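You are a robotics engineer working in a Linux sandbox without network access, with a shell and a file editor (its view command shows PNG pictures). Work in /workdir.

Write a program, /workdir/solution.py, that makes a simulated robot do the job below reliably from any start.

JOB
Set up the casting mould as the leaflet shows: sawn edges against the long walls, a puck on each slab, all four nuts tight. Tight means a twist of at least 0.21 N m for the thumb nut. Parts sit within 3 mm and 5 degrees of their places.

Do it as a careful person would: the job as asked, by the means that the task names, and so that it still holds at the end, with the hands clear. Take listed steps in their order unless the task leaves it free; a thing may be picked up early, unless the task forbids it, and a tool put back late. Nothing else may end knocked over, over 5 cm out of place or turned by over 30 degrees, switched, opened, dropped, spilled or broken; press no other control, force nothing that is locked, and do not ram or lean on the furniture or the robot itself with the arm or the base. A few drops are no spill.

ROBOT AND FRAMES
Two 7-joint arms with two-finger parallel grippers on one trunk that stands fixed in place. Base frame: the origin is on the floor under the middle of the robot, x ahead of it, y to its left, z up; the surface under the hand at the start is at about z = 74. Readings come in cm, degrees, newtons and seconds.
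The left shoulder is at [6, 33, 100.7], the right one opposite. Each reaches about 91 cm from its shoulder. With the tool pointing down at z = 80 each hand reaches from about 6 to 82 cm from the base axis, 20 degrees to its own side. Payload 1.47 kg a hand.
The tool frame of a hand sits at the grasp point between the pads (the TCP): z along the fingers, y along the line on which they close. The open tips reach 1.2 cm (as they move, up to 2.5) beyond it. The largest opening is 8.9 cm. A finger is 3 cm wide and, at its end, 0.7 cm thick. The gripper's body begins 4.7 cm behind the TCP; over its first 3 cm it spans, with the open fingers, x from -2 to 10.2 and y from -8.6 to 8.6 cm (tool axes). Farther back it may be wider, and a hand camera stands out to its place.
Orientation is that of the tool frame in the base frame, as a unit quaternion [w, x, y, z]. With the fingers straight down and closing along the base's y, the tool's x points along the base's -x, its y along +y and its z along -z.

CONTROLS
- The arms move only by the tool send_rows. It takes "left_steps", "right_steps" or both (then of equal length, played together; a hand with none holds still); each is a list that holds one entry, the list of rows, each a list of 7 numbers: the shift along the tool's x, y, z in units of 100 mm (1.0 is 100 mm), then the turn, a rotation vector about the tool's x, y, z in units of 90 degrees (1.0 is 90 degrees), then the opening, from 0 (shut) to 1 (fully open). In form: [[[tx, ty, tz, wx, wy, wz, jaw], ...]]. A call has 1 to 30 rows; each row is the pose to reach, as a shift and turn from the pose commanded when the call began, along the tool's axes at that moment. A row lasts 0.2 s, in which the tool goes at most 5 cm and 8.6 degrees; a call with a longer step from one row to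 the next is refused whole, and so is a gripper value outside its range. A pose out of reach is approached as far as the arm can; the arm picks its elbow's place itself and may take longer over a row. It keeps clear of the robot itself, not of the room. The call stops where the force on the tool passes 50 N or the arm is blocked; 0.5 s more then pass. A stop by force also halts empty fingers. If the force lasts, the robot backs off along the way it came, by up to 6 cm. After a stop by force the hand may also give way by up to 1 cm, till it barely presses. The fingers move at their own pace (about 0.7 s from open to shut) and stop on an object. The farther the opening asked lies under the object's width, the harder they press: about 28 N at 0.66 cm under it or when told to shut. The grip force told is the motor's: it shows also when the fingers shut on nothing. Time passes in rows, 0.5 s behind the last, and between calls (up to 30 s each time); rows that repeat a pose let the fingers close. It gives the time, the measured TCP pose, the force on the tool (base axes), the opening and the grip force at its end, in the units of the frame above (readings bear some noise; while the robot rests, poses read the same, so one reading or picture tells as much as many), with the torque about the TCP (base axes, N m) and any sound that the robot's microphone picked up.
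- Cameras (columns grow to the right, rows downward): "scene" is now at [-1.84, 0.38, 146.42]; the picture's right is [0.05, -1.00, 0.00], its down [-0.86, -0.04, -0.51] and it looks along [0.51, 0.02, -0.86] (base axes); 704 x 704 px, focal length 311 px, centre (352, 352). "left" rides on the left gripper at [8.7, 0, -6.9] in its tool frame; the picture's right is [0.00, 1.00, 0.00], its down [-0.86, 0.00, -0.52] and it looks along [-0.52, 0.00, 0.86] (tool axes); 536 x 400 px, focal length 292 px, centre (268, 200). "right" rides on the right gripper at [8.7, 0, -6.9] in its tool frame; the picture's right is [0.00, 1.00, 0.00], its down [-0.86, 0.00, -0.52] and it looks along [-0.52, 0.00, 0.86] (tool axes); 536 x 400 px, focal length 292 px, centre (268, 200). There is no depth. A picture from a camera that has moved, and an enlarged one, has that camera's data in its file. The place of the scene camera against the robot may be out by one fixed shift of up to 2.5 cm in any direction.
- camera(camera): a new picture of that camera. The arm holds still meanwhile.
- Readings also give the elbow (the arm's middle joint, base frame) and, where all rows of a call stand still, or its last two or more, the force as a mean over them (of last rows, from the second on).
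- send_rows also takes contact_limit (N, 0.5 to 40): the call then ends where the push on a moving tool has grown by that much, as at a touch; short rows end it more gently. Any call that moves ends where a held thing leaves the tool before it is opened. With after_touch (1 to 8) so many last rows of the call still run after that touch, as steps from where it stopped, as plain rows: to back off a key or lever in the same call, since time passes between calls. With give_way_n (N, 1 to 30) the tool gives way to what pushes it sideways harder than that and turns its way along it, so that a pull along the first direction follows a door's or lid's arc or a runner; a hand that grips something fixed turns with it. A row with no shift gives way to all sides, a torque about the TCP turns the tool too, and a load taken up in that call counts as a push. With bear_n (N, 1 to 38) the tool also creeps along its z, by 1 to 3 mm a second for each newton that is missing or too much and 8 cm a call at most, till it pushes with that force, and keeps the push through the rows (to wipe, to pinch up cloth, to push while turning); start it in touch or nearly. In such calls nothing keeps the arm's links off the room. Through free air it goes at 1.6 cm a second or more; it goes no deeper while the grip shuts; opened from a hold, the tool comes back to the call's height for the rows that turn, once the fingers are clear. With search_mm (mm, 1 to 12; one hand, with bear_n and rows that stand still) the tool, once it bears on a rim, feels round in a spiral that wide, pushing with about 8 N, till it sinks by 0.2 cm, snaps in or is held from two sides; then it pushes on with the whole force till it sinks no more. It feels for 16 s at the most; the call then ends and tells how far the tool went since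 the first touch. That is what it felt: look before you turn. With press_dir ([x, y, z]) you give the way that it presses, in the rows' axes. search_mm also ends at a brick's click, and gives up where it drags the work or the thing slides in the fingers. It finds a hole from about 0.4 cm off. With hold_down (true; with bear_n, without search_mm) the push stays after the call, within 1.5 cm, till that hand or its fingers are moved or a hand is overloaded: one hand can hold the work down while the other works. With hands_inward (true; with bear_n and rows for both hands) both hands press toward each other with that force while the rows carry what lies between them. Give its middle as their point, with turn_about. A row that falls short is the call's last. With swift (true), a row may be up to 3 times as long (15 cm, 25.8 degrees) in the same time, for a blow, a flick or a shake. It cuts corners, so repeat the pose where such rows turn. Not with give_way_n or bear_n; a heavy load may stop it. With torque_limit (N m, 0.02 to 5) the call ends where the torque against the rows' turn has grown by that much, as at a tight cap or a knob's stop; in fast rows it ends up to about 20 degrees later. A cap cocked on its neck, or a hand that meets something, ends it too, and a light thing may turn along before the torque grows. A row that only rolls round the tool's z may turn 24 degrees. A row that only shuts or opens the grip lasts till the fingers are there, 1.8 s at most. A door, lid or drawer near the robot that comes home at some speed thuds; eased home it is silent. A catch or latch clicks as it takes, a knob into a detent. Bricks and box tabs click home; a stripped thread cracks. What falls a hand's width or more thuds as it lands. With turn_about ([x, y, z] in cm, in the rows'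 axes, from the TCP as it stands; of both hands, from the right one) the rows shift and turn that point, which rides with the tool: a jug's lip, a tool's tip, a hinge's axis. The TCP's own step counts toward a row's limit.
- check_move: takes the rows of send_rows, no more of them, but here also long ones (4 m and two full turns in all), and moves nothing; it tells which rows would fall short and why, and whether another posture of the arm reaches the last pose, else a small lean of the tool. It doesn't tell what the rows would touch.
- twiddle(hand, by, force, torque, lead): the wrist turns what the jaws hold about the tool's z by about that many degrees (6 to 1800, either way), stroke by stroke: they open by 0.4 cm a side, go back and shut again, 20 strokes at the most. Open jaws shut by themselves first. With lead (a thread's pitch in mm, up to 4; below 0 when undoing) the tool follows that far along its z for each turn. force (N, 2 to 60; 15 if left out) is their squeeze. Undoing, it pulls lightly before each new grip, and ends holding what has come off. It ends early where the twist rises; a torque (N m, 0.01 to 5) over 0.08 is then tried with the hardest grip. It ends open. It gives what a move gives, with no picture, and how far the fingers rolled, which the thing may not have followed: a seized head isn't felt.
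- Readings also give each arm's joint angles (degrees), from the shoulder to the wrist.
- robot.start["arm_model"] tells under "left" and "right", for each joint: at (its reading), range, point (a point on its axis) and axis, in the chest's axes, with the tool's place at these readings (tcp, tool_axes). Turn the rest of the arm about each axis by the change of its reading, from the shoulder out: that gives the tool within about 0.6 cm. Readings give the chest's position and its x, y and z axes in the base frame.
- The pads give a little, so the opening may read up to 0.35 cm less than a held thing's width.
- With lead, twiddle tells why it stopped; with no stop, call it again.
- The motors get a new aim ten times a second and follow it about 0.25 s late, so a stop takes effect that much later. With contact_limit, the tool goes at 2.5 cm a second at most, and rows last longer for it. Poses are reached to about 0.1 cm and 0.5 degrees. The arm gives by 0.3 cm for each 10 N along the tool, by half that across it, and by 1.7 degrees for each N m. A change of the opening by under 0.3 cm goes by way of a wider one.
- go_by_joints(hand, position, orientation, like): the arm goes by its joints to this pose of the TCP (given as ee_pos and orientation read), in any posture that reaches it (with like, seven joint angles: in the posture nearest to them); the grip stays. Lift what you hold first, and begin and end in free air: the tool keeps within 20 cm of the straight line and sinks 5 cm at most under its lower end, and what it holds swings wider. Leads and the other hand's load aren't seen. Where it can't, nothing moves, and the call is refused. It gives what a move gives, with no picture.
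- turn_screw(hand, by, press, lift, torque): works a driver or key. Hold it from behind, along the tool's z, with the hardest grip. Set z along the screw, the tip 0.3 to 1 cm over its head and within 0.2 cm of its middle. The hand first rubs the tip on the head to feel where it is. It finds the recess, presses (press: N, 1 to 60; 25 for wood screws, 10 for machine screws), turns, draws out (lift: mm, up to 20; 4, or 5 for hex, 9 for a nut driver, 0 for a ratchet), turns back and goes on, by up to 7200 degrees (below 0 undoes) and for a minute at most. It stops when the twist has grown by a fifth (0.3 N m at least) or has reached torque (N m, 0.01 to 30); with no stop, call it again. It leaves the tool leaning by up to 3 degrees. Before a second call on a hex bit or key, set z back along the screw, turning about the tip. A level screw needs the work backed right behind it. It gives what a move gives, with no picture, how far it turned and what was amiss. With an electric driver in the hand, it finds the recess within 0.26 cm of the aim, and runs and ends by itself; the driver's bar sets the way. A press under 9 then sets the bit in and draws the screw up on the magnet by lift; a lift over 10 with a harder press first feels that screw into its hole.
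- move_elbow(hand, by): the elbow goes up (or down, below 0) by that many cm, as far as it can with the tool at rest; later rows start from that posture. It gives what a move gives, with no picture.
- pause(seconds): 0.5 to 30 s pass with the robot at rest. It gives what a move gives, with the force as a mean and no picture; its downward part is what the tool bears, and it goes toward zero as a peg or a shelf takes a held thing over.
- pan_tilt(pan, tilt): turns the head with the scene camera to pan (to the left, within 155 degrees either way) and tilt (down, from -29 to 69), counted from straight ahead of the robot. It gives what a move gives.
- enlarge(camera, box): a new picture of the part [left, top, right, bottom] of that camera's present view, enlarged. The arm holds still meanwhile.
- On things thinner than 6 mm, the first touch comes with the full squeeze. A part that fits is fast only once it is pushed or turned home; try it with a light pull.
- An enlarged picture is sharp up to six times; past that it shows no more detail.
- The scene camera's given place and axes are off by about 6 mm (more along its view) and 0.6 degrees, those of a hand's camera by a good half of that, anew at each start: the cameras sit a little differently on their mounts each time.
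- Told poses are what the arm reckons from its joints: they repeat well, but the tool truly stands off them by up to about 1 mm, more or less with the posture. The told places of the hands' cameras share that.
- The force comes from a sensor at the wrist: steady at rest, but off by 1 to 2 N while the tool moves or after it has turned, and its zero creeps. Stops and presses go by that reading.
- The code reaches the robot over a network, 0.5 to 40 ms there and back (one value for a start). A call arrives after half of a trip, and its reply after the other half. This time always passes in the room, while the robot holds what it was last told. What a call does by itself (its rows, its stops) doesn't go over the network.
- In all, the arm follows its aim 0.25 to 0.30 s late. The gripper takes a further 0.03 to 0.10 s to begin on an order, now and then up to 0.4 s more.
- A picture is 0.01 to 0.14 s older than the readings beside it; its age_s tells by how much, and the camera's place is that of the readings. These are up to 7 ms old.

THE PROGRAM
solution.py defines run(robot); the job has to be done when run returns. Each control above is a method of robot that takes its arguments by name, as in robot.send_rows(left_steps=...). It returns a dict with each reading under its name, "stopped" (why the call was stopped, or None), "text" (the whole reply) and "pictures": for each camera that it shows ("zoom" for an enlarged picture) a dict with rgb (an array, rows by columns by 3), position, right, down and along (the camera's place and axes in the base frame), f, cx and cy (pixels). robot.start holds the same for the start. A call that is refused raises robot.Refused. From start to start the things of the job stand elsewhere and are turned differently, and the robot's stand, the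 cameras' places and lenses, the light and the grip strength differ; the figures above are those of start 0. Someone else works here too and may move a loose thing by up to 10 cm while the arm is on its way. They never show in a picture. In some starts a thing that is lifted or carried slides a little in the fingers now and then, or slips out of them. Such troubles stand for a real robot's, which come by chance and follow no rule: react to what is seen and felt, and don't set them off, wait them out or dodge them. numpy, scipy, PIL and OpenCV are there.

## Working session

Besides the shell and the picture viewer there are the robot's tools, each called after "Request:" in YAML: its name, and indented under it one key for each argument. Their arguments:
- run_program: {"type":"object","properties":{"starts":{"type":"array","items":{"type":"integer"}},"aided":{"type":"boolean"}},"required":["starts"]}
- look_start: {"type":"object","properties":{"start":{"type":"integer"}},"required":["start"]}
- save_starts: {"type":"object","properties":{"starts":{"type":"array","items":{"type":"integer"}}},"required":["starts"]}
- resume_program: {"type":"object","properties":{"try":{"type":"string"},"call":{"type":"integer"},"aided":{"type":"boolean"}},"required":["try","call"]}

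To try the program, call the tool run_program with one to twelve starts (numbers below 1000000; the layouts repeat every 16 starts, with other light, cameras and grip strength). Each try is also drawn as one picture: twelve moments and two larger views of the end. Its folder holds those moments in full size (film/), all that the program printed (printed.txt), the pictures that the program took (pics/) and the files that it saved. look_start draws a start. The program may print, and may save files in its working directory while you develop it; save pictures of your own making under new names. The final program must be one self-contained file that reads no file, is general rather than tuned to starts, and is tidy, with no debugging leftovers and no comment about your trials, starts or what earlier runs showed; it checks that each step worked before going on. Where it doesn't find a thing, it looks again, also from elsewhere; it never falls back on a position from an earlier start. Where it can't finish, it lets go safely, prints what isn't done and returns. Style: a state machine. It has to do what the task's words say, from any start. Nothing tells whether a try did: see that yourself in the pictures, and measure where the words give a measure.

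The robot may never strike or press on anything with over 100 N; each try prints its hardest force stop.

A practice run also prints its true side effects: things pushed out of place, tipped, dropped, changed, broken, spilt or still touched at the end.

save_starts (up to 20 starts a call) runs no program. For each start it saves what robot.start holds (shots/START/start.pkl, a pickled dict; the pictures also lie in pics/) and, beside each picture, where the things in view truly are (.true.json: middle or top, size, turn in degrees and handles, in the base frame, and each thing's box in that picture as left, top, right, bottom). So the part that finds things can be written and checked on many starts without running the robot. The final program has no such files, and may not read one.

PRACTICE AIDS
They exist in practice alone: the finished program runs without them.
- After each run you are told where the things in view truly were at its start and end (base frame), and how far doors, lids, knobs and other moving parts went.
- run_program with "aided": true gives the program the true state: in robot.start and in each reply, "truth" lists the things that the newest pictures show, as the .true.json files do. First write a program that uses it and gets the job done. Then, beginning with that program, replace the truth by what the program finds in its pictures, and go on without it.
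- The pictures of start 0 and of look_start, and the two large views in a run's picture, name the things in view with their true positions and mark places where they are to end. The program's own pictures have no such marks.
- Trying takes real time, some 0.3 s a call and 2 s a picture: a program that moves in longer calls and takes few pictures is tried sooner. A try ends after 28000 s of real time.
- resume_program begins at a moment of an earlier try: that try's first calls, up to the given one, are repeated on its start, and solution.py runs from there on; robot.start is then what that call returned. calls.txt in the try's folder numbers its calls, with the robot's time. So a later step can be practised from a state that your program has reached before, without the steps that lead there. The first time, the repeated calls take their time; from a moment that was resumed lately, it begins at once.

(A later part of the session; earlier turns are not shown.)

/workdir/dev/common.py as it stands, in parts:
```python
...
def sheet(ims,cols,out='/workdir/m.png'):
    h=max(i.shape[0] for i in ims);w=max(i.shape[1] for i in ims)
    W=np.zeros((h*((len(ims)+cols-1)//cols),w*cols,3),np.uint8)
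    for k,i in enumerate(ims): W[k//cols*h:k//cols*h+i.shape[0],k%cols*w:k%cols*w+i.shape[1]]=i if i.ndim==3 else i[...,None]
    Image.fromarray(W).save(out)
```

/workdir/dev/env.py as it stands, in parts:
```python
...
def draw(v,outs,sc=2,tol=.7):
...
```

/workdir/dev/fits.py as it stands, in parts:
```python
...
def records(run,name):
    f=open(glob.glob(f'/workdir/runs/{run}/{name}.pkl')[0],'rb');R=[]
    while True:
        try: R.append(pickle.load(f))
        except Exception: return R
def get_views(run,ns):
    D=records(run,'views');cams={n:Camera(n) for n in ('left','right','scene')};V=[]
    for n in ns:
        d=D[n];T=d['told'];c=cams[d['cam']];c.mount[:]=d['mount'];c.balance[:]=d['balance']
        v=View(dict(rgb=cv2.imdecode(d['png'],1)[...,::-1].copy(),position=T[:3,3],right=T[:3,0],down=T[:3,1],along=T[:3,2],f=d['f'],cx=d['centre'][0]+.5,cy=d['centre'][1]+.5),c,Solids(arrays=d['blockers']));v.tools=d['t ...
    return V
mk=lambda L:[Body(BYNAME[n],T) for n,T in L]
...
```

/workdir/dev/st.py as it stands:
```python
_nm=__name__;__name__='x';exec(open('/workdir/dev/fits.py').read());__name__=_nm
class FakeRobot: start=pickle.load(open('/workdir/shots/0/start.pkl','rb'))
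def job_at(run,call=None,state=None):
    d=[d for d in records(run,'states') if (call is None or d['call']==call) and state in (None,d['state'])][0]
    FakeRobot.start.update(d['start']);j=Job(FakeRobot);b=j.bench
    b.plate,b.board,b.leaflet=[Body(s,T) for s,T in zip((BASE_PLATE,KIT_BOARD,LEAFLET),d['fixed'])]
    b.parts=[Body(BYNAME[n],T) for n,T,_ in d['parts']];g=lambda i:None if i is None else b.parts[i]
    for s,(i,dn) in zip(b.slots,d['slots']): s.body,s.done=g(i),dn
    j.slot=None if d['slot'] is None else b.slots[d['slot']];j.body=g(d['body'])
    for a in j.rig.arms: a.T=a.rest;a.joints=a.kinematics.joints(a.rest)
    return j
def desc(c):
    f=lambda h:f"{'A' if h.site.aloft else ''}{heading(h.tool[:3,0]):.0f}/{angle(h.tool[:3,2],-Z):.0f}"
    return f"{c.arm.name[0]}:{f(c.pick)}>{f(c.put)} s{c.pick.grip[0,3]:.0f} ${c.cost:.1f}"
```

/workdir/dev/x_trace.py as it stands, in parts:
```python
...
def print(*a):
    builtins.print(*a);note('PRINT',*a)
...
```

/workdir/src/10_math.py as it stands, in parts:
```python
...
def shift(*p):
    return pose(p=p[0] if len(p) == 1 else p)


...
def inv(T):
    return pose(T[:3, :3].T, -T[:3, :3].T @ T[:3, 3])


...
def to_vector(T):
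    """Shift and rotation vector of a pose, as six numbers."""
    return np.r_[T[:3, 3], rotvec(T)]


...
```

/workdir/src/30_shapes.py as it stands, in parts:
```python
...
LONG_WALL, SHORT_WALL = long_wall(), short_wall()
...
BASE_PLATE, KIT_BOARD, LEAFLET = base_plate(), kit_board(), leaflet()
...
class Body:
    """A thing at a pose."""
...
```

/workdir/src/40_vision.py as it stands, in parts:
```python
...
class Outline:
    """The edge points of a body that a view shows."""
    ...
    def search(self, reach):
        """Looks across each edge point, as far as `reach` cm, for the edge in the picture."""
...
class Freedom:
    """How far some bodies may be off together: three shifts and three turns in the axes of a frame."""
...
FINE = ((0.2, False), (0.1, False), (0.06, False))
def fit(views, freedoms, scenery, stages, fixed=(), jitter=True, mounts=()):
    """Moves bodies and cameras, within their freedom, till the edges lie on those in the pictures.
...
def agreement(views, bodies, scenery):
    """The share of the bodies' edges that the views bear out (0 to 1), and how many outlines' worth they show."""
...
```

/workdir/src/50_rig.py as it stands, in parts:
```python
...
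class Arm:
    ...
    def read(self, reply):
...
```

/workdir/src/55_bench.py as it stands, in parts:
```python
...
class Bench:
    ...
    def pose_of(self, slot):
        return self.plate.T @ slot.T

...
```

```bash
cd /workdir && W=110 dev/tr 014_start13 602 630 | cut -d' ' -f1,5-; W=110 dev/tr 014_start4 663 671| cut -d' ' -f1,5-; grep -h "^#602 \|^#625 " runs/014_start13/trace.txt | cut -c220-500; sed -n 250,275p src/30_shapes.py
```

```text
#602 20r {'torque_limit': 0.17} p [73.13 18.31 84.87] f [-0.5 0.3 0.2] t [0.05 -0.05 -0.03] gap 3.07
#603 2r p [73.13 18.31 84.88] f [-0.4 -0.2 0.3] t [0.02 -0.04 0.01] gap 4.33 0.1
#604 8r {'swift': True} p [73.19 17.84 84.86] f [-0.2 0 0.1] t [-0.01 -0.03 0 ] gap 4.33 0.0
#605 3r p [73.19 17.84 84.87] f [-0.2 -0.2 0.1] t [0.02 -0.02 0 ] gap 4.33 0.0
#606 2r p [73.21 17.82 84.88] f [-0.6 0 2.5] t [0.03 -0.02 -0.02] gap 3.15 27.5
#607 3r p [73.2 17.83 84.87] f [-1.3 0.1 3.1] t [0.04 -0.06 0.1 ] gap 3.15 27.4
#608 3r p [73.2 17.83 84.87] f [-0.5 0.2 2.5] t [0.02 -0.07 0.09] gap 3.15 27.6
#609 3r p [73.19 17.84 84.86] f [-0.4 0.3 2.4] t [0.03 -0.11 0.06] gap 3.15 27.1
#610 3r p [73.19 17.85 84.84] f [0.1 -0.3 0.3] t [0. -0.11 0.09] gap 3.11 27.1
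#611 3r p [73.19 17.88 84.84] f [-0.4 0.9 0.4] t [-0.01 -0.12 0.06] gap 3.11 26.5
#612 3r p [73.2 17.9 84.85] f [1. 0.9 0.2] t [0.01 -0.01 0.11] gap 3.07 25.4
#613 3r p [73.17 17.88 84.84] f [0. 0.5 0.3] t [-0.03 0.04 0.14] gap 3.03 25.2
#614 3r p [73.17 17.88 84.84] f [0.2 -0.3 0.4] t [0. -0.05 0.15] gap 3.03 25.4
#615 3r p [73.16 17.89 84.84] f [0.8 -0.9 0.2] t [0. -0.19 0.13] gap 3.03 25.5
#616 3r p [73.15 17.9 84.84] f [-1.1 0 0.5] t [-0.04 -0.29 0.11] gap 3.03 25.3
#617 3r p [73.12 17.91 84.84] f [-2.2 1. 1.3] t [-0.04 -0.12 0.19] gap 3.03 24.8
#618 3r p [73.11 17.92 84.84] f [-1.1 0.2 1.6] t [0.05 0.13 0.28] gap 3.03 24.9
#619 3r p [73.12 17.94 84.84] f [1.7 -1.4 0.1] t [0.14 -0.04 0.19] gap 3.03 24.7
#620 3r p [73.11 17.95 84.84] f [1.7 -0.8 0.1] t [0.03 -0.06 0.25] gap 3.03 25.3
#621 3r p [73.1 17.96 84.84] f [1.8 -0.5 0.5] t [-0.06 -0.03 0.31] gap 3.03 25.2
#622 112 left
#622 plate 17 v [112] 0.76 d [0. 0 0 0 0 0.02]
#622 nut 1 v [112] 0.85 d [-0.01 0 -0.01 0.19 -0.32 0 ]
#623 6r p [73.22 17.83 84.83] f [-0.9 2.1 0.5] t [-0.14 -0.11 -0.04] gap 3.03 25.2
#624 2r p [73.22 17.82 84.82] f [-0.6 2.3 0.4] t [0.02 -0.1 -0.02] gap 3.03 6.8
#625 20r {'torque_limit': 0.17} p [73.08 17.79 84.83] f [-0.9 1.5 -0.2] t [-0.04 0 -0.03] gap 3.11 7
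#626 2r p [73.08 17.78 84.83] f [0.1 0.1 -0.1] t [-0.01 0.01 0 ] gap 4.37 0.1
#627 4r {'swift': True} p [73.2 17.81 84.84] f [0.1 -0.3 -0.6] t [0.06 0 0. ] gap 4.37 0.1
#628 3r p [73.2 17.82 84.84] f [-0.1 -0.2 -0.5] t [0.04 -0.02 0 ] gap 4.37 0.0
#629 2r p [73.21 17.82 84.84] f [-0.4 0 -0.2] t [0. -0.07 -0.02] gap 3.11 27.7
#630 3r p [73.21 17.81 84.84] f [0.6 -0.5 -0.3] t [0.04 -0.04 0 ] gap 3.11 28.0
#663 12r {'torque_limit': 0.17} p [77.62 13.39 84.97] f [-0.7 0.6 0.5] t [0.02 -0.07 -0.03] gap 3.17
#664 2r p [77.62 13.39 84.97] f [-0.2 -0.3 0.1] t [0.03 -0.01 0 ] gap 4.32 0.0
#665 5r {'swift': True} p [77.64 13.01 84.95] f [-0.5 -0.4 -0.2] t [0.05 -0.07 0.01] gap 4.32 0.1
#666 3r p [77.63 13.03 84.94] f [-0.3 -0.2 -0.1] t [0.02 -0.04 0 ] gap 4.32 0.0
#667 2r p [77.58 13.07 84.93] f [-1.2 1.3 0.3] t [0.03 -0.02 0.02] gap 3.17 27.8
#668 3r p [77.58 13.08 84.93] f [-1.3 1.1 0.8] t [-0.02 0.06 0.16] gap 3.17 28.0
#669 3r p [77.58 13.08 84.93] f [-0.2 0 0. ] t [-0.04 -0.03 0.13] gap 3.17 27.7
#670 3r p [77.56 13.09 84.93] f [-0.6 0.1 0.3] t [0. 0.05 0.15] gap 3.17 27.6
#671 3r p [77.56 13.1 84.93] f [-0.1 -0.8 -0.1] t [0.05 0.01 0.15] gap 3.17 27.9
w by the amount asked; the commanded pose is now the measured one
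 by the amount asked; the commanded pose is now the measured one
def slab(colour):
    x, y, z = 5.6, 2.19, 0.9
    xs = np.linspace(-x, x, len(LIVE_EDGE))
    strips = [block(xs[i], xs[i + 2], -y, min(LIVE_EDGE[i:i + 3]), -z, z) for i in range(0, len(xs) - 1, 2)]
    outline = [(-x, -y), (x, -y), *zip(xs[::-1], LIVE_EDGE[::-1])]
    sides = [1, 1] + [0] * (len(xs) - 1) + [1]
    return Shape(colour + " slab", colour, strips).prism(outline, -z, z, 3.5, sides=sides)


def puck():
    shape = Shape("puck", "dark", [cylinder(0, 0, 1.2, -0.8, 0.8)]).same_when_flipped(X)
    for side in (1, -1):
        shape.edge(-0.8 * Z, 0.8 * Z, tinted=(1, 1), radius=side * 1.2)
    return shape.prism(circle(1.2, 32), -0.8, 0.8, 2.0).bevelled(0.12)


def thumb_nut():
    solids = [cylinder(0, 0, KNOB_RADIUS, KNOB_FOOT, 1.1), cylinder(0, 0, COLLAR_RADIUS, -1.1, KNOB_FOOT)]
    shape = Shape("thumb nut", "red", solids)
    for side in (1, -1):
        shape.edge(KNOB_FOOT * Z, 1.1 * Z, tinted=(1, 1), radius=side * (KNOB_RADIUS + 0.04))
        shape.edge(-1.1 * Z, KNOB_FOOT * Z, radius=side * COLLAR_RADIUS)
    shape.prism(circle(KNOB_RADIUS, 41), KNOB_FOOT, 1.1, 2.0)
    shape.prism(circle(COLLAR_RADIUS, 16), -1.1, KNOB_FOOT, 1.0, sides=-1, levels=(-1,))
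    return shape.hole(0, BORE_RADIUS, -1.1, 1.1)
```

```bash
cd /workdir && for s in 2 7 11 12; do dev/sm 014_start$s; done; W=190 dev/tr 014_start0 153 165 q | grep -v STATE;  W=150 dev/tr 014_start0 231 234 | grep -v STATE; W=150 dev/tr 014_start0 289 293 | grep -v STATE
```

```text
== 014_start2 [surv#7] m94w
#53 85s flwall l:0/15>-90/15 s0 $0.7 98 91 [down] 93 98 [ands] m91w 85w m85w 82
#94 187s nlwall l:-16/11>-90/0 s0 $0.2 94 94 m84 91 m85 96
#117 229s lswall r:0/40>0/40 s-4 $3.5 97 94
  !!#129 stopped in row 10 (right hand): the held thing left the tool; the [put_#129] [surv#134] m80w 97w 94w
#179 330s lswall r:-1/40>0/40 s-4 $3.4 97 95 m95 94w m94 95
#201 387s mswall r:169/28>0/28 s-1 $0.7 96 93
  !!#215 stopped in row 8 (right hand): the held thing left the tool; the  [put_#215] [surv#221] m84w 95w 89w 96w
#268 500s mswall r:168/28>0/28 s-1 $0.7 96 93 m92 93w m87 94
#291 562s rswall r:-5/22>100/15 s-0 $2.8 92
  !!#301 the short wall is not squarely between the pads
== 014_start7 [surv#7] m94w
#54 87s flwall l:-0/15>-90/15 s0 $1.0 96 88 [down] 92 91 [ands] m70w 88w m64wv24 88
#95 193s nlwall l:-0/0>90/0 s0 $0.4 80 94 m69(0.3)v28 93 m81 88w m83 88w
  !!#161 the near long wall does not go in [put_#161] 94 [surv#177] m75w 94w
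#223 409s nlwall l:-0/0>90/0 s0 $0.4 82
  !!#228 the fingers met something on their way in [put_#228] [surv#234] m76w 95w
#281 522s nlwall l:-1/0>90/0 s0 $0.4 95 93 m78 93 m81 96
#301 578s lswall r:0/28>0/28 s-2 $0.9 96 84 m86 94w m92 96
#326 624s mswall r:-145/10>A115/30 s-1 $0.9 l:A-52/61>0/15 s-3 $0.6 96 92 [over] 90w 95 m73 90w m88 95w m85 94
#373 722s rswall r:-84/16>60/0 s0 $2.6 93
  !!#383 the short wall is not squarely between the pads
== 014_start11 [surv#7] m94w
#53 86s flwall l:-0/15>-90/15 s0 $0.8 98 87 [down] 93 98 [ands] m92w 87w m85w 94
#94 186s nlwall l:13/0>-90/0 s0 $0.2 95 94 m86 94 m92 95
#118 230s lswall r:13/0>A115/30 s-2 $1.1 l:A-52/61>0/15 s-2 $0.4 96 94 [over] 93w 95 m91 95w m91 96 [drag#156]
  !!#156 there is no way to take hold of the short wall [put_#156] [surv#162] m89w 95w 92w 97w
#209 412s mswall r:0/15>0/15 s-2 $0.4 97 94 m95 93w m92 94 [drag#231]
  !!#231 there is no way to take hold of the short wall [put_#231] [surv#237] m89w 93w 87w 96w 98w [drag#285]
  !!#285 there is no way to take hold of the short wall
== 014_start12 [surv#7] m79w
#53 87s flwall l:-0/15>-90/15 s0 $0.8 96 89 [down] 93 96 [ands] m82w 87w m74w 95
#94 219s nlwall l:-14/0>-90/0 s0 $0.2 96 94 m91 94 m91 90
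#117 261s lswall r:102/25>0/15 s-0 $0.3 96 94 m90 93w m79 94
  !!#142 no short wall is to be seen [put_#142] [surv#148] m69wv35 76w 73w 84w
#193 396s mswall r:0/3>0/0 s0 $0.2 86(3.0) [seek#196]
#208 449s mswall r:0/0>0/0 s0 $0.2 97 87
  !!#218 stopped in row 8 (right hand): the held thing left the tool; the  [put_#218] [surv#223] m66wv56 73w 68wv56 82w
#272 554s mswall r:1/1>0/0 s0 $0.2 77(4.7) [seek#275]
#287 608s mswall r:0/0>0/0 s0 $0.2 97 87 m78 90w m91 94
  !!#310 no short wall is to be seen
#153 322s > r 6r p [37.85 -50. 80.49] f [0.1 0.2 0.5] t [-0.03 0.07 0.01] gap 4.08 0.1 q [25 -5 -54 151 -7 32 -32]
#154 325s > r 12r L4.0 p [37.81 -49.95 76.92] f [-0.2 -0.2 0 ] t [0.03 -0.03 0.01] gap 4.08 0.0 q [25 6 -51 152 11 25 -46]
#155 326s > r 2r p [37.81 -49.95 76.93] f [-0.2 -0.2 0.1] t [0.04 -0.04 0 ] gap 3.36 27.4 q [25 6 -51 152 11 25 -46]
#156 326s > view 37 right
#156 326s track short wall 1 v [37] 0.95 d [-0.05 0 0.02 0.08 -0.1 0.07]
#157 327s > r 3r L15 p [37.76 -49.94 78.36] f [0.4 0.4 -0.6] t [-0.06 0.07 0 ] gap 3.36 28.2 q [26 2 -54 152 3 27 -39]
#158 333s > r 27r p [34.54 -16.79 87.13] f [1.1 0.5 -1.5] t [0.11 0.28 0.13] gap 3.36 28.3 q [28 49 -28 99 42 130 -85]
#159 333s REFUSED go_by_joints was refused: it found no way there; nothing moved
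#160 334s > l go_by_joints {'hand': 'left'} p [35.99 49.01 101.74] f [0.3 -0.1 -0.3] t [0.01 0.03 0.02] gap 8.88 0.1 q [-4 -36 -24 140 -7 66 -42]
#161 334s REFUSED go_by_joints was refused: it found no way there; nothing moved
#162 338s > l 18r p [34.11 -12. 95.82] f [0.2 0.1 -0.2] t [-0.02 0.03 0 ] gap 8.88 0.1 q [41 13 19 103 -4 65 -54]
#163 338s > view 38 right
#164 338s > view 39 left
#164 338s track short wall 1 v [38, 39] 0.94 d [0.03 0.02 -0.05 0.88 -0.15 0 ]
#164 338s track short wall 1 v [39] 0.95 d [0.07 0 -0.08 0 0.69 -0.02]
#165 340s > l 6r p [34.11 -11.99 95.86] f [0.4 0.2 -0.3] t [-0.02 0.05 0 ] gap 2.95 0.1 q [41 13 19 103 -4 65 -54] left hand out of reach, approached as far as the arm can: row 1 (row 1: the
#165 340s PRINT Trouble: a move fell short
#231 479s > r 2r p [37.71 -49.91 76.85] f [-0.2 0.3 0.1] t [-0.06 -0.06 -0.02] gap 3.36 28.3
#232 479s > view 57 right
#232 479s track short wall 1 v [57] 0.95 d [-0.01 0 0.02 -0.18 -0.2 0.17]
#233 480s > r 3r L15 p [37.69 -49.97 78.37] f [0.1 0 -0.2] t [0. 0 0.01] gap 3.08 2.1
#234 482s > r 27r p [37.74 -50.05 79.53] f [-0.3 -1.2 -0.2] t [0.1 -0.01 -0.01] gap 0.0 15.6 stopped in row 3 (right hand): the held thing left the to
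#234 482s PRINT Trouble: stopped in row 3 (right hand): the held thing left the tool; the commanded pose is now the measured one
#289 595s > r 12r L4.0 p [36.96 -50.16 77.17] f [0.1 0.2 0 ] t [-0.03 0 -0.02] gap 4.6 0.1
#290 597s > r 2r p [36.99 -50.14 77.19] f [0.3 0.2 0.4] t [0.01 0.05 0 ] gap 3.36 27.7
#291 597s > view 74 right
#291 597s track short wall 1 v [74] 0.95 d [0.17 -0.04 -0.08 0.11 -0.95 -0.2 ]
#292 598s > r 3r L15 p [36.96 -50.12 78.71] f [0.1 0.2 -0.7] t [-0.02 0.01 -0.01] gap 3.36 27.5
#293 604s > r 30r p [36.63 -16.93 87.08] f [1.1 0.5 -1.6] t [0.13 0.34 0.15] gap 3.36 27.9
```

```bash
cd /workdir && grep "^#165 340s   >" runs/014_start0/trace.txt | cut -c200-600; t(){ W=125 dev/tr $1 $2 $3 | grep -v "STATE\|view\|track"; echo; }; t 014_start2 127 129; t 014_start2 213 215; t 014_start12 216 218; t 014_start2 300 301; t 014_start7 382 383; t 014_start7 105 118; t 014_start7 226 228; t 014_start1 313 315
```

```text
 can: row 1 (row 1: the arm would meet the other arm; short by 0.8 cm and 0.0 degrees)
#128 246s > r 3r L15 p [69.91 -28.71 80.98] f [-0.1 0 -0.6] t [0.01 -0.02 0 ] gap 1.0 19.9
#129 249s > r 23r p [68.96 -14.57 88.35] f [-0.4 3.2 -0.1] t [-0.21 -0.03 -0.18] gap 0.0 16.8 stopped in row 10 (right hand):
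#129 249s PRINT Trouble: stopped in row 10 (right hand): the held thing left the tool; the commanded pose is now the measured

#214 409s > r 3r L15 p [56.93 -35.6 80.92] f [-0.3 0.1 -0.7] t [-0.01 0 0.01] gap 1.0 20.5
#215 412s > r 30r p [57.82 -33.06 88.39] f [0.1 0.9 0 ] t [-0.09 0.03 0.05] gap 0.0 16.1 stopped in row 8 (right hand): the h
#215 412s PRINT Trouble: stopped in row 8 (right hand): the held thing left the tool; the commanded pose is now the measured 

#217 463s > r 3r L15 p [68.48 -43.81 80.47] f [-0.1 -0.1 -0.3] t [0. -0.01 0 ] gap 0.99 28.4
#218 465s > r 20r p [67.94 -39.26 87.65] f [-0.8 -1.3 -2.9] t [0.09 -0.03 -0.05] gap 0.0 20.6 stopped in row 8 (right hand): 
#218 465s PRINT Trouble: stopped in row 8 (right hand): the held thing left the tool; the commanded pose is now the measured 

#300 584s > r 12r L4.0 p [73.21 -39.13 77.58] f [0.1 0 0.1] t [0. 0.02 0.01] gap 5.4 0.0
#301 585s > r 2r p [73.25 -39.14 77.76] f [0.4 -0.5 2.6] t [0.06 0.02 0.02] gap 0.0 15.4
#301 585s PRINT Trouble: the short wall is not squarely between the pads

#382 744s > r 12r L4.0 p [45.79 -42.87 77.3 ] f [-0.4 -0.2 -0.2] t [0.03 -0.07 0 ] gap 5.36 0.0
#383 746s > r 2r p [45.87 -42.87 77.43] f [-0.1 0.1 2.4] t [0.01 -0.11 -0.02] gap 0.0 22.1
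#383 746s PRINT Trouble: the short wall is not squarely between the pads

#105 212s > l 2r p [65.56 31.82 78.99] f [-0.1 -0.3 0.1] t [-0.01 -0.18 -0.02] gap 2.4 28.3
#107 213s > l 3r L15 p [65.49 31.85 80.54] f [0. -0.3 -2.3] t [0.05 0.02 0 ] gap 2.4 27.7
#108 218s > l 24r p [66.04 -2.88 87.29] f [-0.4 -0.1 -2.3] t [0.01 -0.04 0.01] gap 2.4 28.4
#110 221s > l 9r L5 p [63.64 -2.87 86.53] f [-0.1 -0.1 -2. ] t [0.01 -0.02 -0.01] gap 2.4 27.6
#111 222s > l 4r p [63.7 -2.87 86.34] f [-0.4 -0.3 -2.3] t [0.05 -0.07 -0.01] gap 2.4 28.3
#112 224s > l 15r L2.5 p [63.76 -2.89 86.14] f [-0.1 0.2 -1.7] t [-0.05 0 0. ] gap 2.4 28.2 stopped in row 8 (left hand): the
#113 225s > l 2r L15 p [63.78 -2.84 86.72] f [-0.2 -0.3 -2.4] t [0.06 -0.03 -0.01] gap 2.4 27.8
#114 227s > l 6r p [66.13 -2.89 87.15] f [0. -0.2 -2.2] t [0.04 0 -0.01] gap 2.4 28.0
#116 230s > r go_by_joints {'hand': 'right'} p [61.3 -13.35 92.55] f [0.3 0.6 -0.6] t [0.05 -0.02 0 ] gap 8.87 0.1
#117 231s > r 6r p [61.27 -13.39 92.41] f [0.1 -0.5 0.1] t [0.02 0.02 0.06] gap 8.87 0.0

#227 435s > l 6r p [65.39 31.97 82.52] f [0.2 -0.5 0.1] t [0.07 0.04 0.01] gap 4.44 0.1
#228 437s > l 12r L4.0 p [65.52 31.84 80.46] f [-0.5 -0.1 1. ] t [0.04 -0.03 0 ] gap 4.44 0.2 stopped in row 10 (left hand): 
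#228 437s PRINT Trouble: the fingers met something on their way in

#313 616s > r 6r p [76.18 -21.71 82.1 ] f [-0.1 -0.8 0.7] t [0.11 0.04 0.07] gap 6.2 0.0
#314 618s > r 12r L4.0 p [77.81 -21.65 78.85] f [0.3 -0.2 -0.2] t [0.02 0.03 0 ] gap 6.2 0.2
#315 620s > r 2r p [77.78 -21.65 78.98] f [0. 0.1 -0.2] t [-0.01 0 -0.01] gap 0.0 21.2
#315 620s PRINT Trouble: the red slab is not squarely between the pads
```

```bash
cd /workdir && export OMP_NUM_THREADS=1; grep "s     red slab" runs/014_start1/trace.txt; grep "s     long wall\|plate \[" runs/014_start7/trace.txt;  grep "s     short wall\|plate \[" runs/014_start12/trace.txt; W=120 dev/tr 014_start7 109 160 | grep "track\|L2.5" | cut -c1-100; python3 dev/fits.py 014_start7 28,29,30 014_start0 101,102 014_start1 52
```

```text
#53 85s     red slab 0.93 [ 63.  -14.2  76.3] yaw -0 tilt 0
#53 85s     red slab 0.87 [ 78.  -21.7  76.3] yaw -0 tilt 0
#289 540s     red slab 0.88 [ 62.9 -14.2  76.3] yaw -0 tilt 0
#289 540s     red slab 0.82 [ 78.  -21.7  76.3] yaw -0 tilt 0
#368 699s     red slab 0.92 [ 63.  -14.1  76.3] yaw -0 tilt 0
#368 699s     red slab 0.83 [ 71.3 -20.   76.3] yaw 4 tilt 0
#54 87s plate [70.96 -3.   77.1   0.    0.01  0.02] leaf [89.56 -4.51 74.    0.    0.    5.52]
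#54 87s     long wall 0.96 [65.4 31.8 77.1] yaw -0 tilt 180
#54 87s     long wall 0.85 [65.4 37.5 77.1] yaw -0 tilt 180
#223 409s plate [70.97 -3.01 77.1   0.    0.01  0.04] leaf [89.56 -4.51 74.    0.    0.    5.52]
#223 409s     long wall 0.90 [65.4 31.9 77.1] yaw -0 tilt 180
#281 522s plate [70.98 -3.03 77.09  0.    0.01  0.02] leaf [89.56 -4.51 74.    0.    0.    5.52]
#281 522s     long wall 0.88 [69.  36.4 77.1] yaw -1 tilt 180
#53 87s plate [65.97 -7.95 77.11 -0.01 -0.01  0.04] leaf [85.2  -7.47 74.    0.    0.   -8.1 ]
#53 87s     short wall 0.80 [ 63.4 -53.2  76.9] yaw 102 tilt 10
#193 396s plate [65.98 -7.98 77.11 -0.01 -0.01  0.03] leaf [85.2  -7.47 74.    0.    0.   -8.1 ]
#193 396s     short wall 0.64 [ 66.8 -43.6  78.8] yaw 0 tilt 3
#272 554s plate [65.95 -7.98 77.11 -0.01 -0.01  0.04] leaf [85.2  -7.47 74.    0.    0.   -8.1 ]
#272 554s     short wall 0.57 [ 67.  -43.8  78.6] yaw 1 tilt 1
#109 218s track base plate 2 v [28] 0.69 d [0.3 0.01 0 0 0 0.41]
#109 218s track long wall 1 v [28] 0.93 d [0.03 -0.01 -0.08 -0.06 -0.36 0 ]
#112 224s > l 15r L2.5 p [63.76 -2.89 86.14] f [-0.1 0.2 -1.7] t [-0.05 0 0. ] gap 2.4 28.2 stopped 
#115 227s track base plate 2 v [29] 0.81 d [0.01 -0.02 0 0 0 0.03]
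#118 231s track long wall 1 v [29, 30] 0.88 d [-0.01 0.04 0.02 -0.44 0.01 -0.29]
#121 238s > l 16r L2.5 p [63.67 -2.9 86.02] f [0.1 -0.5 -2. ] t [0.08 0.01 0 ] gap 2.4 27.5 stopped 
#123 241s > l 14r L2.5 p [63.68 -2.76 86.13] f [-0.3 -0.3 -1.9] t [0.05 -0.04 0.01] gap 2.4 28.0 sto
#125 244s > l 14r L2.5 p [63.63 -3.01 86.03] f [0.1 0.5 -2.5] t [-0.03 0.04 -0.01] gap 2.4 27.6 stop
#127 247s > l 15r L2.5 p [63.82 -2.87 86.08] f [-0.2 -0.1 -2.1] t [0.01 -0.04 -0.01] gap 2.4 27.6 st
#129 251s > l 14r L2.5 p [63.59 -2.86 85.96] f [0.1 0.1 -1.8] t [0.01 -0.01 -0.01] gap 2.4 28.2 stop
#132 254s track base plate 2 v [31] 0.83 d [0 0.01 0 0 0 0.08]
#133 254s track long wall 1 v [31, 32] 0.88 d [0.01 0 -0.03 -0.31 -0.06 0.03]
#136 260s > l 16r L2.5 p [63.67 -2.92 85.99] f [0.1 0.3 -2.2] t [-0.03 0.02 0 ] gap 2.4 28.0 stopped
#138 263s > l 14r L2.5 p [63.71 -2.7 86.1 ] f [0.2 0.1 -2.1] t [0. 0.03 0 ] gap 2.4 28.5 stopped in 
#140 266s > l 14r L2.5 p [63.69 -2.99 86.06] f [-0.2 -0.3 -2.1] t [0.07 0 -0.03] gap 2.4 28.0 stoppe
#142 269s > l 14r L2.5 p [63.86 -2.89 86.09] f [-0.2 0.1 -1.3] t [-0.07 -0.03 0 ] gap 2.4 28.3 stopp
#144 273s > l 14r L2.5 p [63.53 -2.86 86.04] f [0.1 0 -1.9] t [0.02 0.01 0.01] gap 2.4 27.6 stopped 
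#146 276s > l 14r L2.5 p [63.86 -2.76 86.09] f [-0.1 0.2 -1.1] t [-0.05 0 0. ] gap 2.4 27.9 stopped 
#148 279s > l 15r L2.5 p [63.72 -2.68 86.1 ] f [-0.2 -0.2 -1.8] t [0.03 -0.02 -0.01] gap 2.4 27.8 st
#150 282s > l 14r L2.5 p [63.53 -2.72 86.13] f [0.3 0 -2. ] t [0.01 0.04 -0.01] gap 2.4 27.9 stopped
#152 285s > l 14r L2.5 p [63.47 -2.86 86.04] f [0.2 0.2 -1.7] t [-0.05 -0.04 0.02] gap 2.4 27.5 stop
#154 288s > l 14r L2.5 p [63.5 -3.09 86.11] f [-0.1 0.2 -1.5] t [-0.06 -0.02 0.02] gap 2.4 27.9 stop
#156 292s > l 13r L2.5 p [63.71 -3.12 86.09] f [0. -0.1 -1.3] t [0.01 0.01 0 ] gap 2.4 27.6 stopped 
#158 295s > l 13r L2.5 p [63.86 -3.03 86.09] f [0.1 0.1 -1.5] t [-0.02 0.02 0 ] gap 2.4 28.1 stopped
#160 298s > l 14r L2.5 p [63.96 -2.93 86.08] f [-0.2 0.3 -1.5] t [-0.05 0 0. ] gap 2.4 28.2 stopped 
```

View /workdir/m.png

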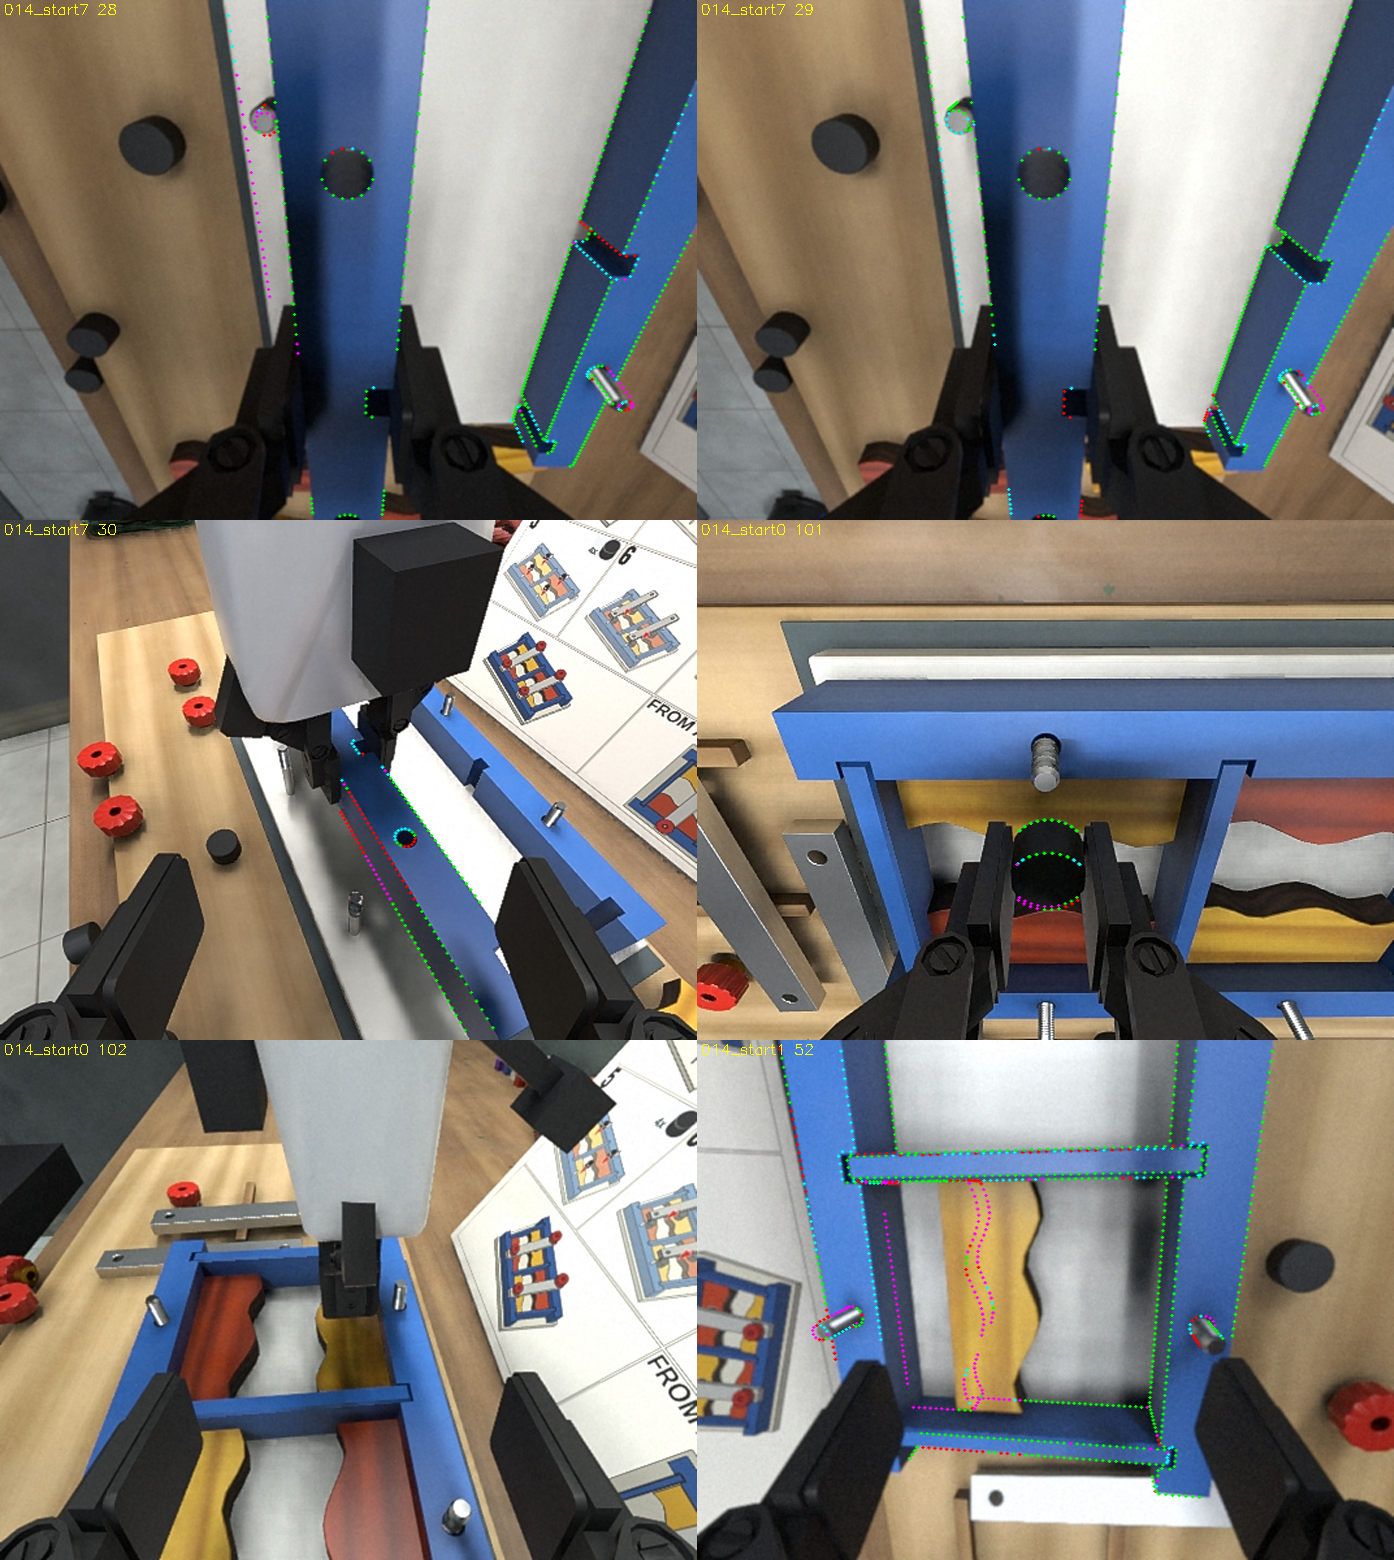

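```bash
cd /workdir/dev && export OMP_NUM_THREADS=1 OPENBLAS_NUM_THREADS=1; sed -n 1,75p ../src/45_find.py; cat > t33.py <<'E'
exec(open('/workdir/dev/st.py').read())
C={0:(51,-3),1:(76,7),3:(76,7),8:(76,7),2:(71,7),4:(71,7),5:(71,-3),7:(71,-3),6:(76,2),9:(76,-3),15:(76,-3),10:(71,-8),11:(71,2),12:(66,-8),13:(66,12),14:(66,-3)}
for run in sys.argv[1:]:
    k=int(run.split('start')[1])%16;P=shift(*C[k],77.1);R=[r for r in records(run,'fits') if r['bodies'][0][0]=='base plate']
    print(run,*[f'{n} {m.round(2)}' for n,(m,b) in R[0]['cams'].items() if n!='scene'])
    print('  ',' '.join('%d:%.0f,%.0f,%.0f'%(r['views'][0],*(100*to_vector(inv(P)@r['bodies'][0][1])[[0,1,5]])) for r in R[:16]))
E
python3 t33.py 014_start{0,1,4,7,12,13}
```

```text
# ---------------------------------------------------------------------------
# Finding things in pictures
# ---------------------------------------------------------------------------

def stencil(half_x, half_y, yaw, cell, reach):
    """A turned rectangle on a grid whose rows run along x."""
    n = int(np.ceil(reach / cell))
    x, y = np.mgrid[-n:n + 1, -n:n + 1] * cell
    c, s = np.cos(np.radians(yaw)), np.sin(np.radians(yaw))
    inside = np.minimum(half_x - np.abs(c * x + s * y), half_y - np.abs(c * y - s * x))
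    return np.clip(inside / cell + 0.5, 0, 1).astype(np.float32)


def lattice(*axes):
    return np.stack(np.meshgrid(*axes, indexing="ij"), -1)


def spot_plate(views):
    """The pose at which a pale rectangle of the plate's size stands out most, and by how much."""
    cell = 0.5
    grid = lattice(np.arange(25, 105, cell), np.arange(-50, 50, cell), [PLATE_TOP])[:, :, 0]
    paleness, count = np.zeros((2, *grid.shape[:2]), np.float32)
    for view in views:
        pixels = view.project(grid)
        seen, level = view.open_at(pixels), View.sample(view.rgb.min(-1), pixels)
        if seen.any():
            paleness += seen * np.minimum(level / np.percentile(level[seen], 98), 1) ** 2
            count += seen
    paleness, known = paleness / np.maximum(count, 1), np.float32(count > 0)
    best = (-1, None)
    for yaw in range(-45, 46, 3):
        core, inner, outer = (stencil(PLATE[0] / 2 + m, PLATE[1] / 2 + m, yaw, cell, 21) for m in (-0.3, 0.3, 2.0))
        mean, square, around = (cv2.filter2D(paleness ** k, -1, area)
                                / np.maximum(cv2.filter2D(known, -1, area), least * area.sum())
                                for k, area, least in ((1, core, 0.7), (2, core, 0.7), (1, outer - inner, 0.1)))
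        score = mean - around - np.sqrt(np.maximum(square - mean ** 2, 0))
        at = np.unravel_index(score.argmax(), score.shape)
        if score[at] > best[0]:
            best = (score[at], shift(grid[at]) @ turn(Z, yaw))
    return best


def balance_colours(views, plate):
    """Takes out each camera's colour cast, going by the white plate."""
    x, y, z = PLATE[0] / 2, PLATE[1] / 2, PLATE[2]
    top = lattice(np.arange(1 - x, x - 0.9, 0.5), np.arange(1 - y, y - 0.9, 0.5), [0]).reshape(-1, 3)
    front = lattice([-x], np.arange(1 - y, y - 0.9, 0.25), [-z / 2]).reshape(-1, 3)
    points = apply(plate.T, np.vstack([top, front]))
    for camera in {view.camera for view in views}:
        samples = np.vstack([View.sample(v.rgb, v.project(points))[v.shows(points, plate.solids())]
                             for v in views if v.camera is camera])
        samples = samples[(samples.max(1) < 240) & (samples.min(1) > 40)]
        if len(samples) > 20:
            camera.balance = np.median(samples[:, 1:2] / samples, 0).astype(np.float32)
    for view in views:
        view.masks.clear()


def calibrate(views, plate, bodies=(), stages=FINE):
    """Fits the plate, the bodies and the cameras' mounts; a hand's camera also sees its open fingers."""
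    own_fingers, close_ups = Body(finger_outline(FULL_GAP), shift(1000 * Z)), []
    cameras = list(dict.fromkeys(view.camera for view in views))
    for camera in cameras:
        for view in [v.twin() for v in views if v.camera is camera and camera.name != "scene"][:2]:
            view.told, view.blockers = own_fingers.T @ HAND_CAMERA, Solids()
            view.own, view.jitter = np.zeros(6), np.full(6, 0.01)
            close_ups.append(view)
            if not camera.mount.any():
                fit([view], [], [], ((0.6, True), (0.3, True), (0.1, True)), [own_fingers], mounts=[camera])
    freedoms = [Freedom(plate, [1, 1, 0.01, 0.01, 0.01, 3])] + [loose(b, 0.3) for b in bodies]
    fit(views + close_ups, freedoms, [plate, *bodies], stages, [own_fingers], stages is FINE, cameras)


def align_head(view, seen_at, plate, board):
014_start0 left [-0.07  0.07 -0.09  0.03 -0.09 -0.04] right [ 0.09  0.13  0.16  0.48 -0.1   0.16]
   2:-1,5,0 20:6,7,5 21:9,8,6 24:12,7,7 25:5,4,0 28:-3,-0,-16 30:1,6,4 33:1,4,-3 35:-1,2,9 41:-1,-1,12 58:-3,5,-2 77:6,7,15 79:7,6,-4 82:2,-1,-1 83:-2,3,3 84:2,4,4
014_start1 left [-0.13  0.43  0.36 -0.08  0.15  0.3 ] right [ 0.18  0.28 -0.14 -0.07  0.08 -0.04]
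   2:-2,3,5 22:-5,2,12 24:0,4,2 28:-1,4,0 29:-1,6,17 36:-1,2,15 38:4,4,5 41:-6,2,14 42:-5,3,9 45:-3,5,9 47:-3,6,8 50:-0,3,6 51:-4,8,-4 52:2,4,2 53:-0,5,0 68:-0,3,12
014_start4 left [ 0.08  0.35  0.44  0.27  0.03 -0.13] right [-0.17  0.03  0.36 -0.15 -0.24  0.52]
   2:-1,2,4 22:-2,-2,4 24:1,3,-1 28:-2,2,6 29:1,10,11 32:-3,1,17 34:-4,1,8 37:-4,1,6 39:-2,2,1 42:-2,4,2 44:1,4,7 47:-2,2,-5 48:-4,1,-8 49:-4,4,7 52:-3,3,-14 53:-0,-2,9
014_start7 left [-0.03  0.04  0.47  0.03  0.25  0.06] right [-0.08  0.05  0.36  0.29 -0.03 -0.63]
   2:-4,0,2 22:-8,1,12 24:-11,2,20 28:19,8,61 29:10,15,83 31:9,17,96 34:-6,8,72 50:-2,-1,3 67:13,4,17 68:0,11,29 71:-10,-2,28 73:-8,-4,16 78:-5,4,35 80:-3,3,22 82:-4,0,16
014_start12 left [ 0.05  0.19 -0.32 -0.32  0.16  0.13] right [ 0.13  0.43  0.23 -0.02 -0.28 -0.2 ]
   2:-3,5,4 22:-5,2,6 24:-7,-3,6 28:-1,5,4 29:4,4,9 32:-10,0,-2 34:-1,3,-1 35:-0,1,3 56:-4,5,1 77:-5,1,-4 79:-4,2,3
014_start13 left [ 0.06 -0.21 -0.3   0.16  0.27 -0.17] right [-0.1   0.24  0.02  0.28 -0.19  0.1 ]
   2:-3,-1,2 20:-2,-1,1 21:1,0,-1 24:-3,-5,-5 25:-1,-2,9 28:-8,2,20 29:-3,-1,11 32:-9,2,6 34:-2,-1,-1 37:-2,-3,3 39:-1,1,2 42:-2,-9,7 44:-7,-4,-12 45:-0,-0,-9 48:-2,-8,1 49:-2,-5,-6
```

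```bash
cd /workdir/dev && export OMP_NUM_THREADS=1 OPENBLAS_NUM_THREADS=1; cat > t34.py <<'E'
exec(open('/workdir/dev/st.py').read())
run='014_start7';P=shift(71,-3,77.1);ims=[]
b=Bench();b.plate=Body(BASE_PLATE,P);W=Body(LONG_WALL,b.pose_of(b.slots[0]))
for n in (24,25,28,29):
    v,=get_views(run,[n]);r=[r for r in records(run,'fits') if n in r['views']][0];S=[b.plate,W]+mk(r['scenery']);S=[s for s in S if s is W or np.linalg.norm(s.p-W.p)>2]
    if len(r['bodies'])>1: print('wall est',to_vector(r['bodies'][1][1]).round(2))
    print(n,v.f,agreement([v],[b.plate],S)[0],agreement([v],[W],S)[0])
    ims.append(draw(v,[Outline(v,x,S).search(.1) for x in (b.plate,W)],1.4))
    v.jitter=5*v.jitter;fit([v],[Freedom(W,[.06,.06,.001,.001,.001,.3])],S,((0.35,False),)+FINE,[b.plate]);print('  own',v.own.round(2),to_vector(W.T).round(2),agreement([v],[b.plate],S)[0],agreement([v],[W],S)[0]);W.T=b.pose_of(b.slots[0])
sheet(ims,2)
E
python3 t34.py
```

```text
24 292.0 0.24436912998270865 0.1935794309247867
  own [ 0.22 -0.03 -0.28  0.16 -0.73 -0.16] [78.41 -3.02 78.8  -0.   -0.   90.4 ] 0.7449607770938071 0.9139566294508371
25 292.0 0.5768255862067423 0.5751385545347809
  own [-0.03  0.01 -0.04  0.13  0.18  0.15] [78.42 -2.94 78.8   0.    0.   90.25] 0.860505070165945 0.8915479637219249
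wall est [78.54 -2.98 78.79 -0.   -0.   90.5 ]
28 292.0 0.7223353215184911 0.05555627270825229
  own [ 0.21  0.13 -0.05  0.19 -0.77  0.19] [78.48 -3.03 78.8  -0.   -0.   89.8 ] 0.7269590146491198 0.9042238036063064
wall est [78.54 -2.92 78.79  0.    0.   90.43]
29 292.0 0.7350727469940657 0.04075178571920012
  own [ 0.24  0.1  -0.07  0.15 -0.88  0.22] [78.49 -3.03 78.8  -0.   -0.   89.79] 0.7272523949042365 0.9184644151798744
```

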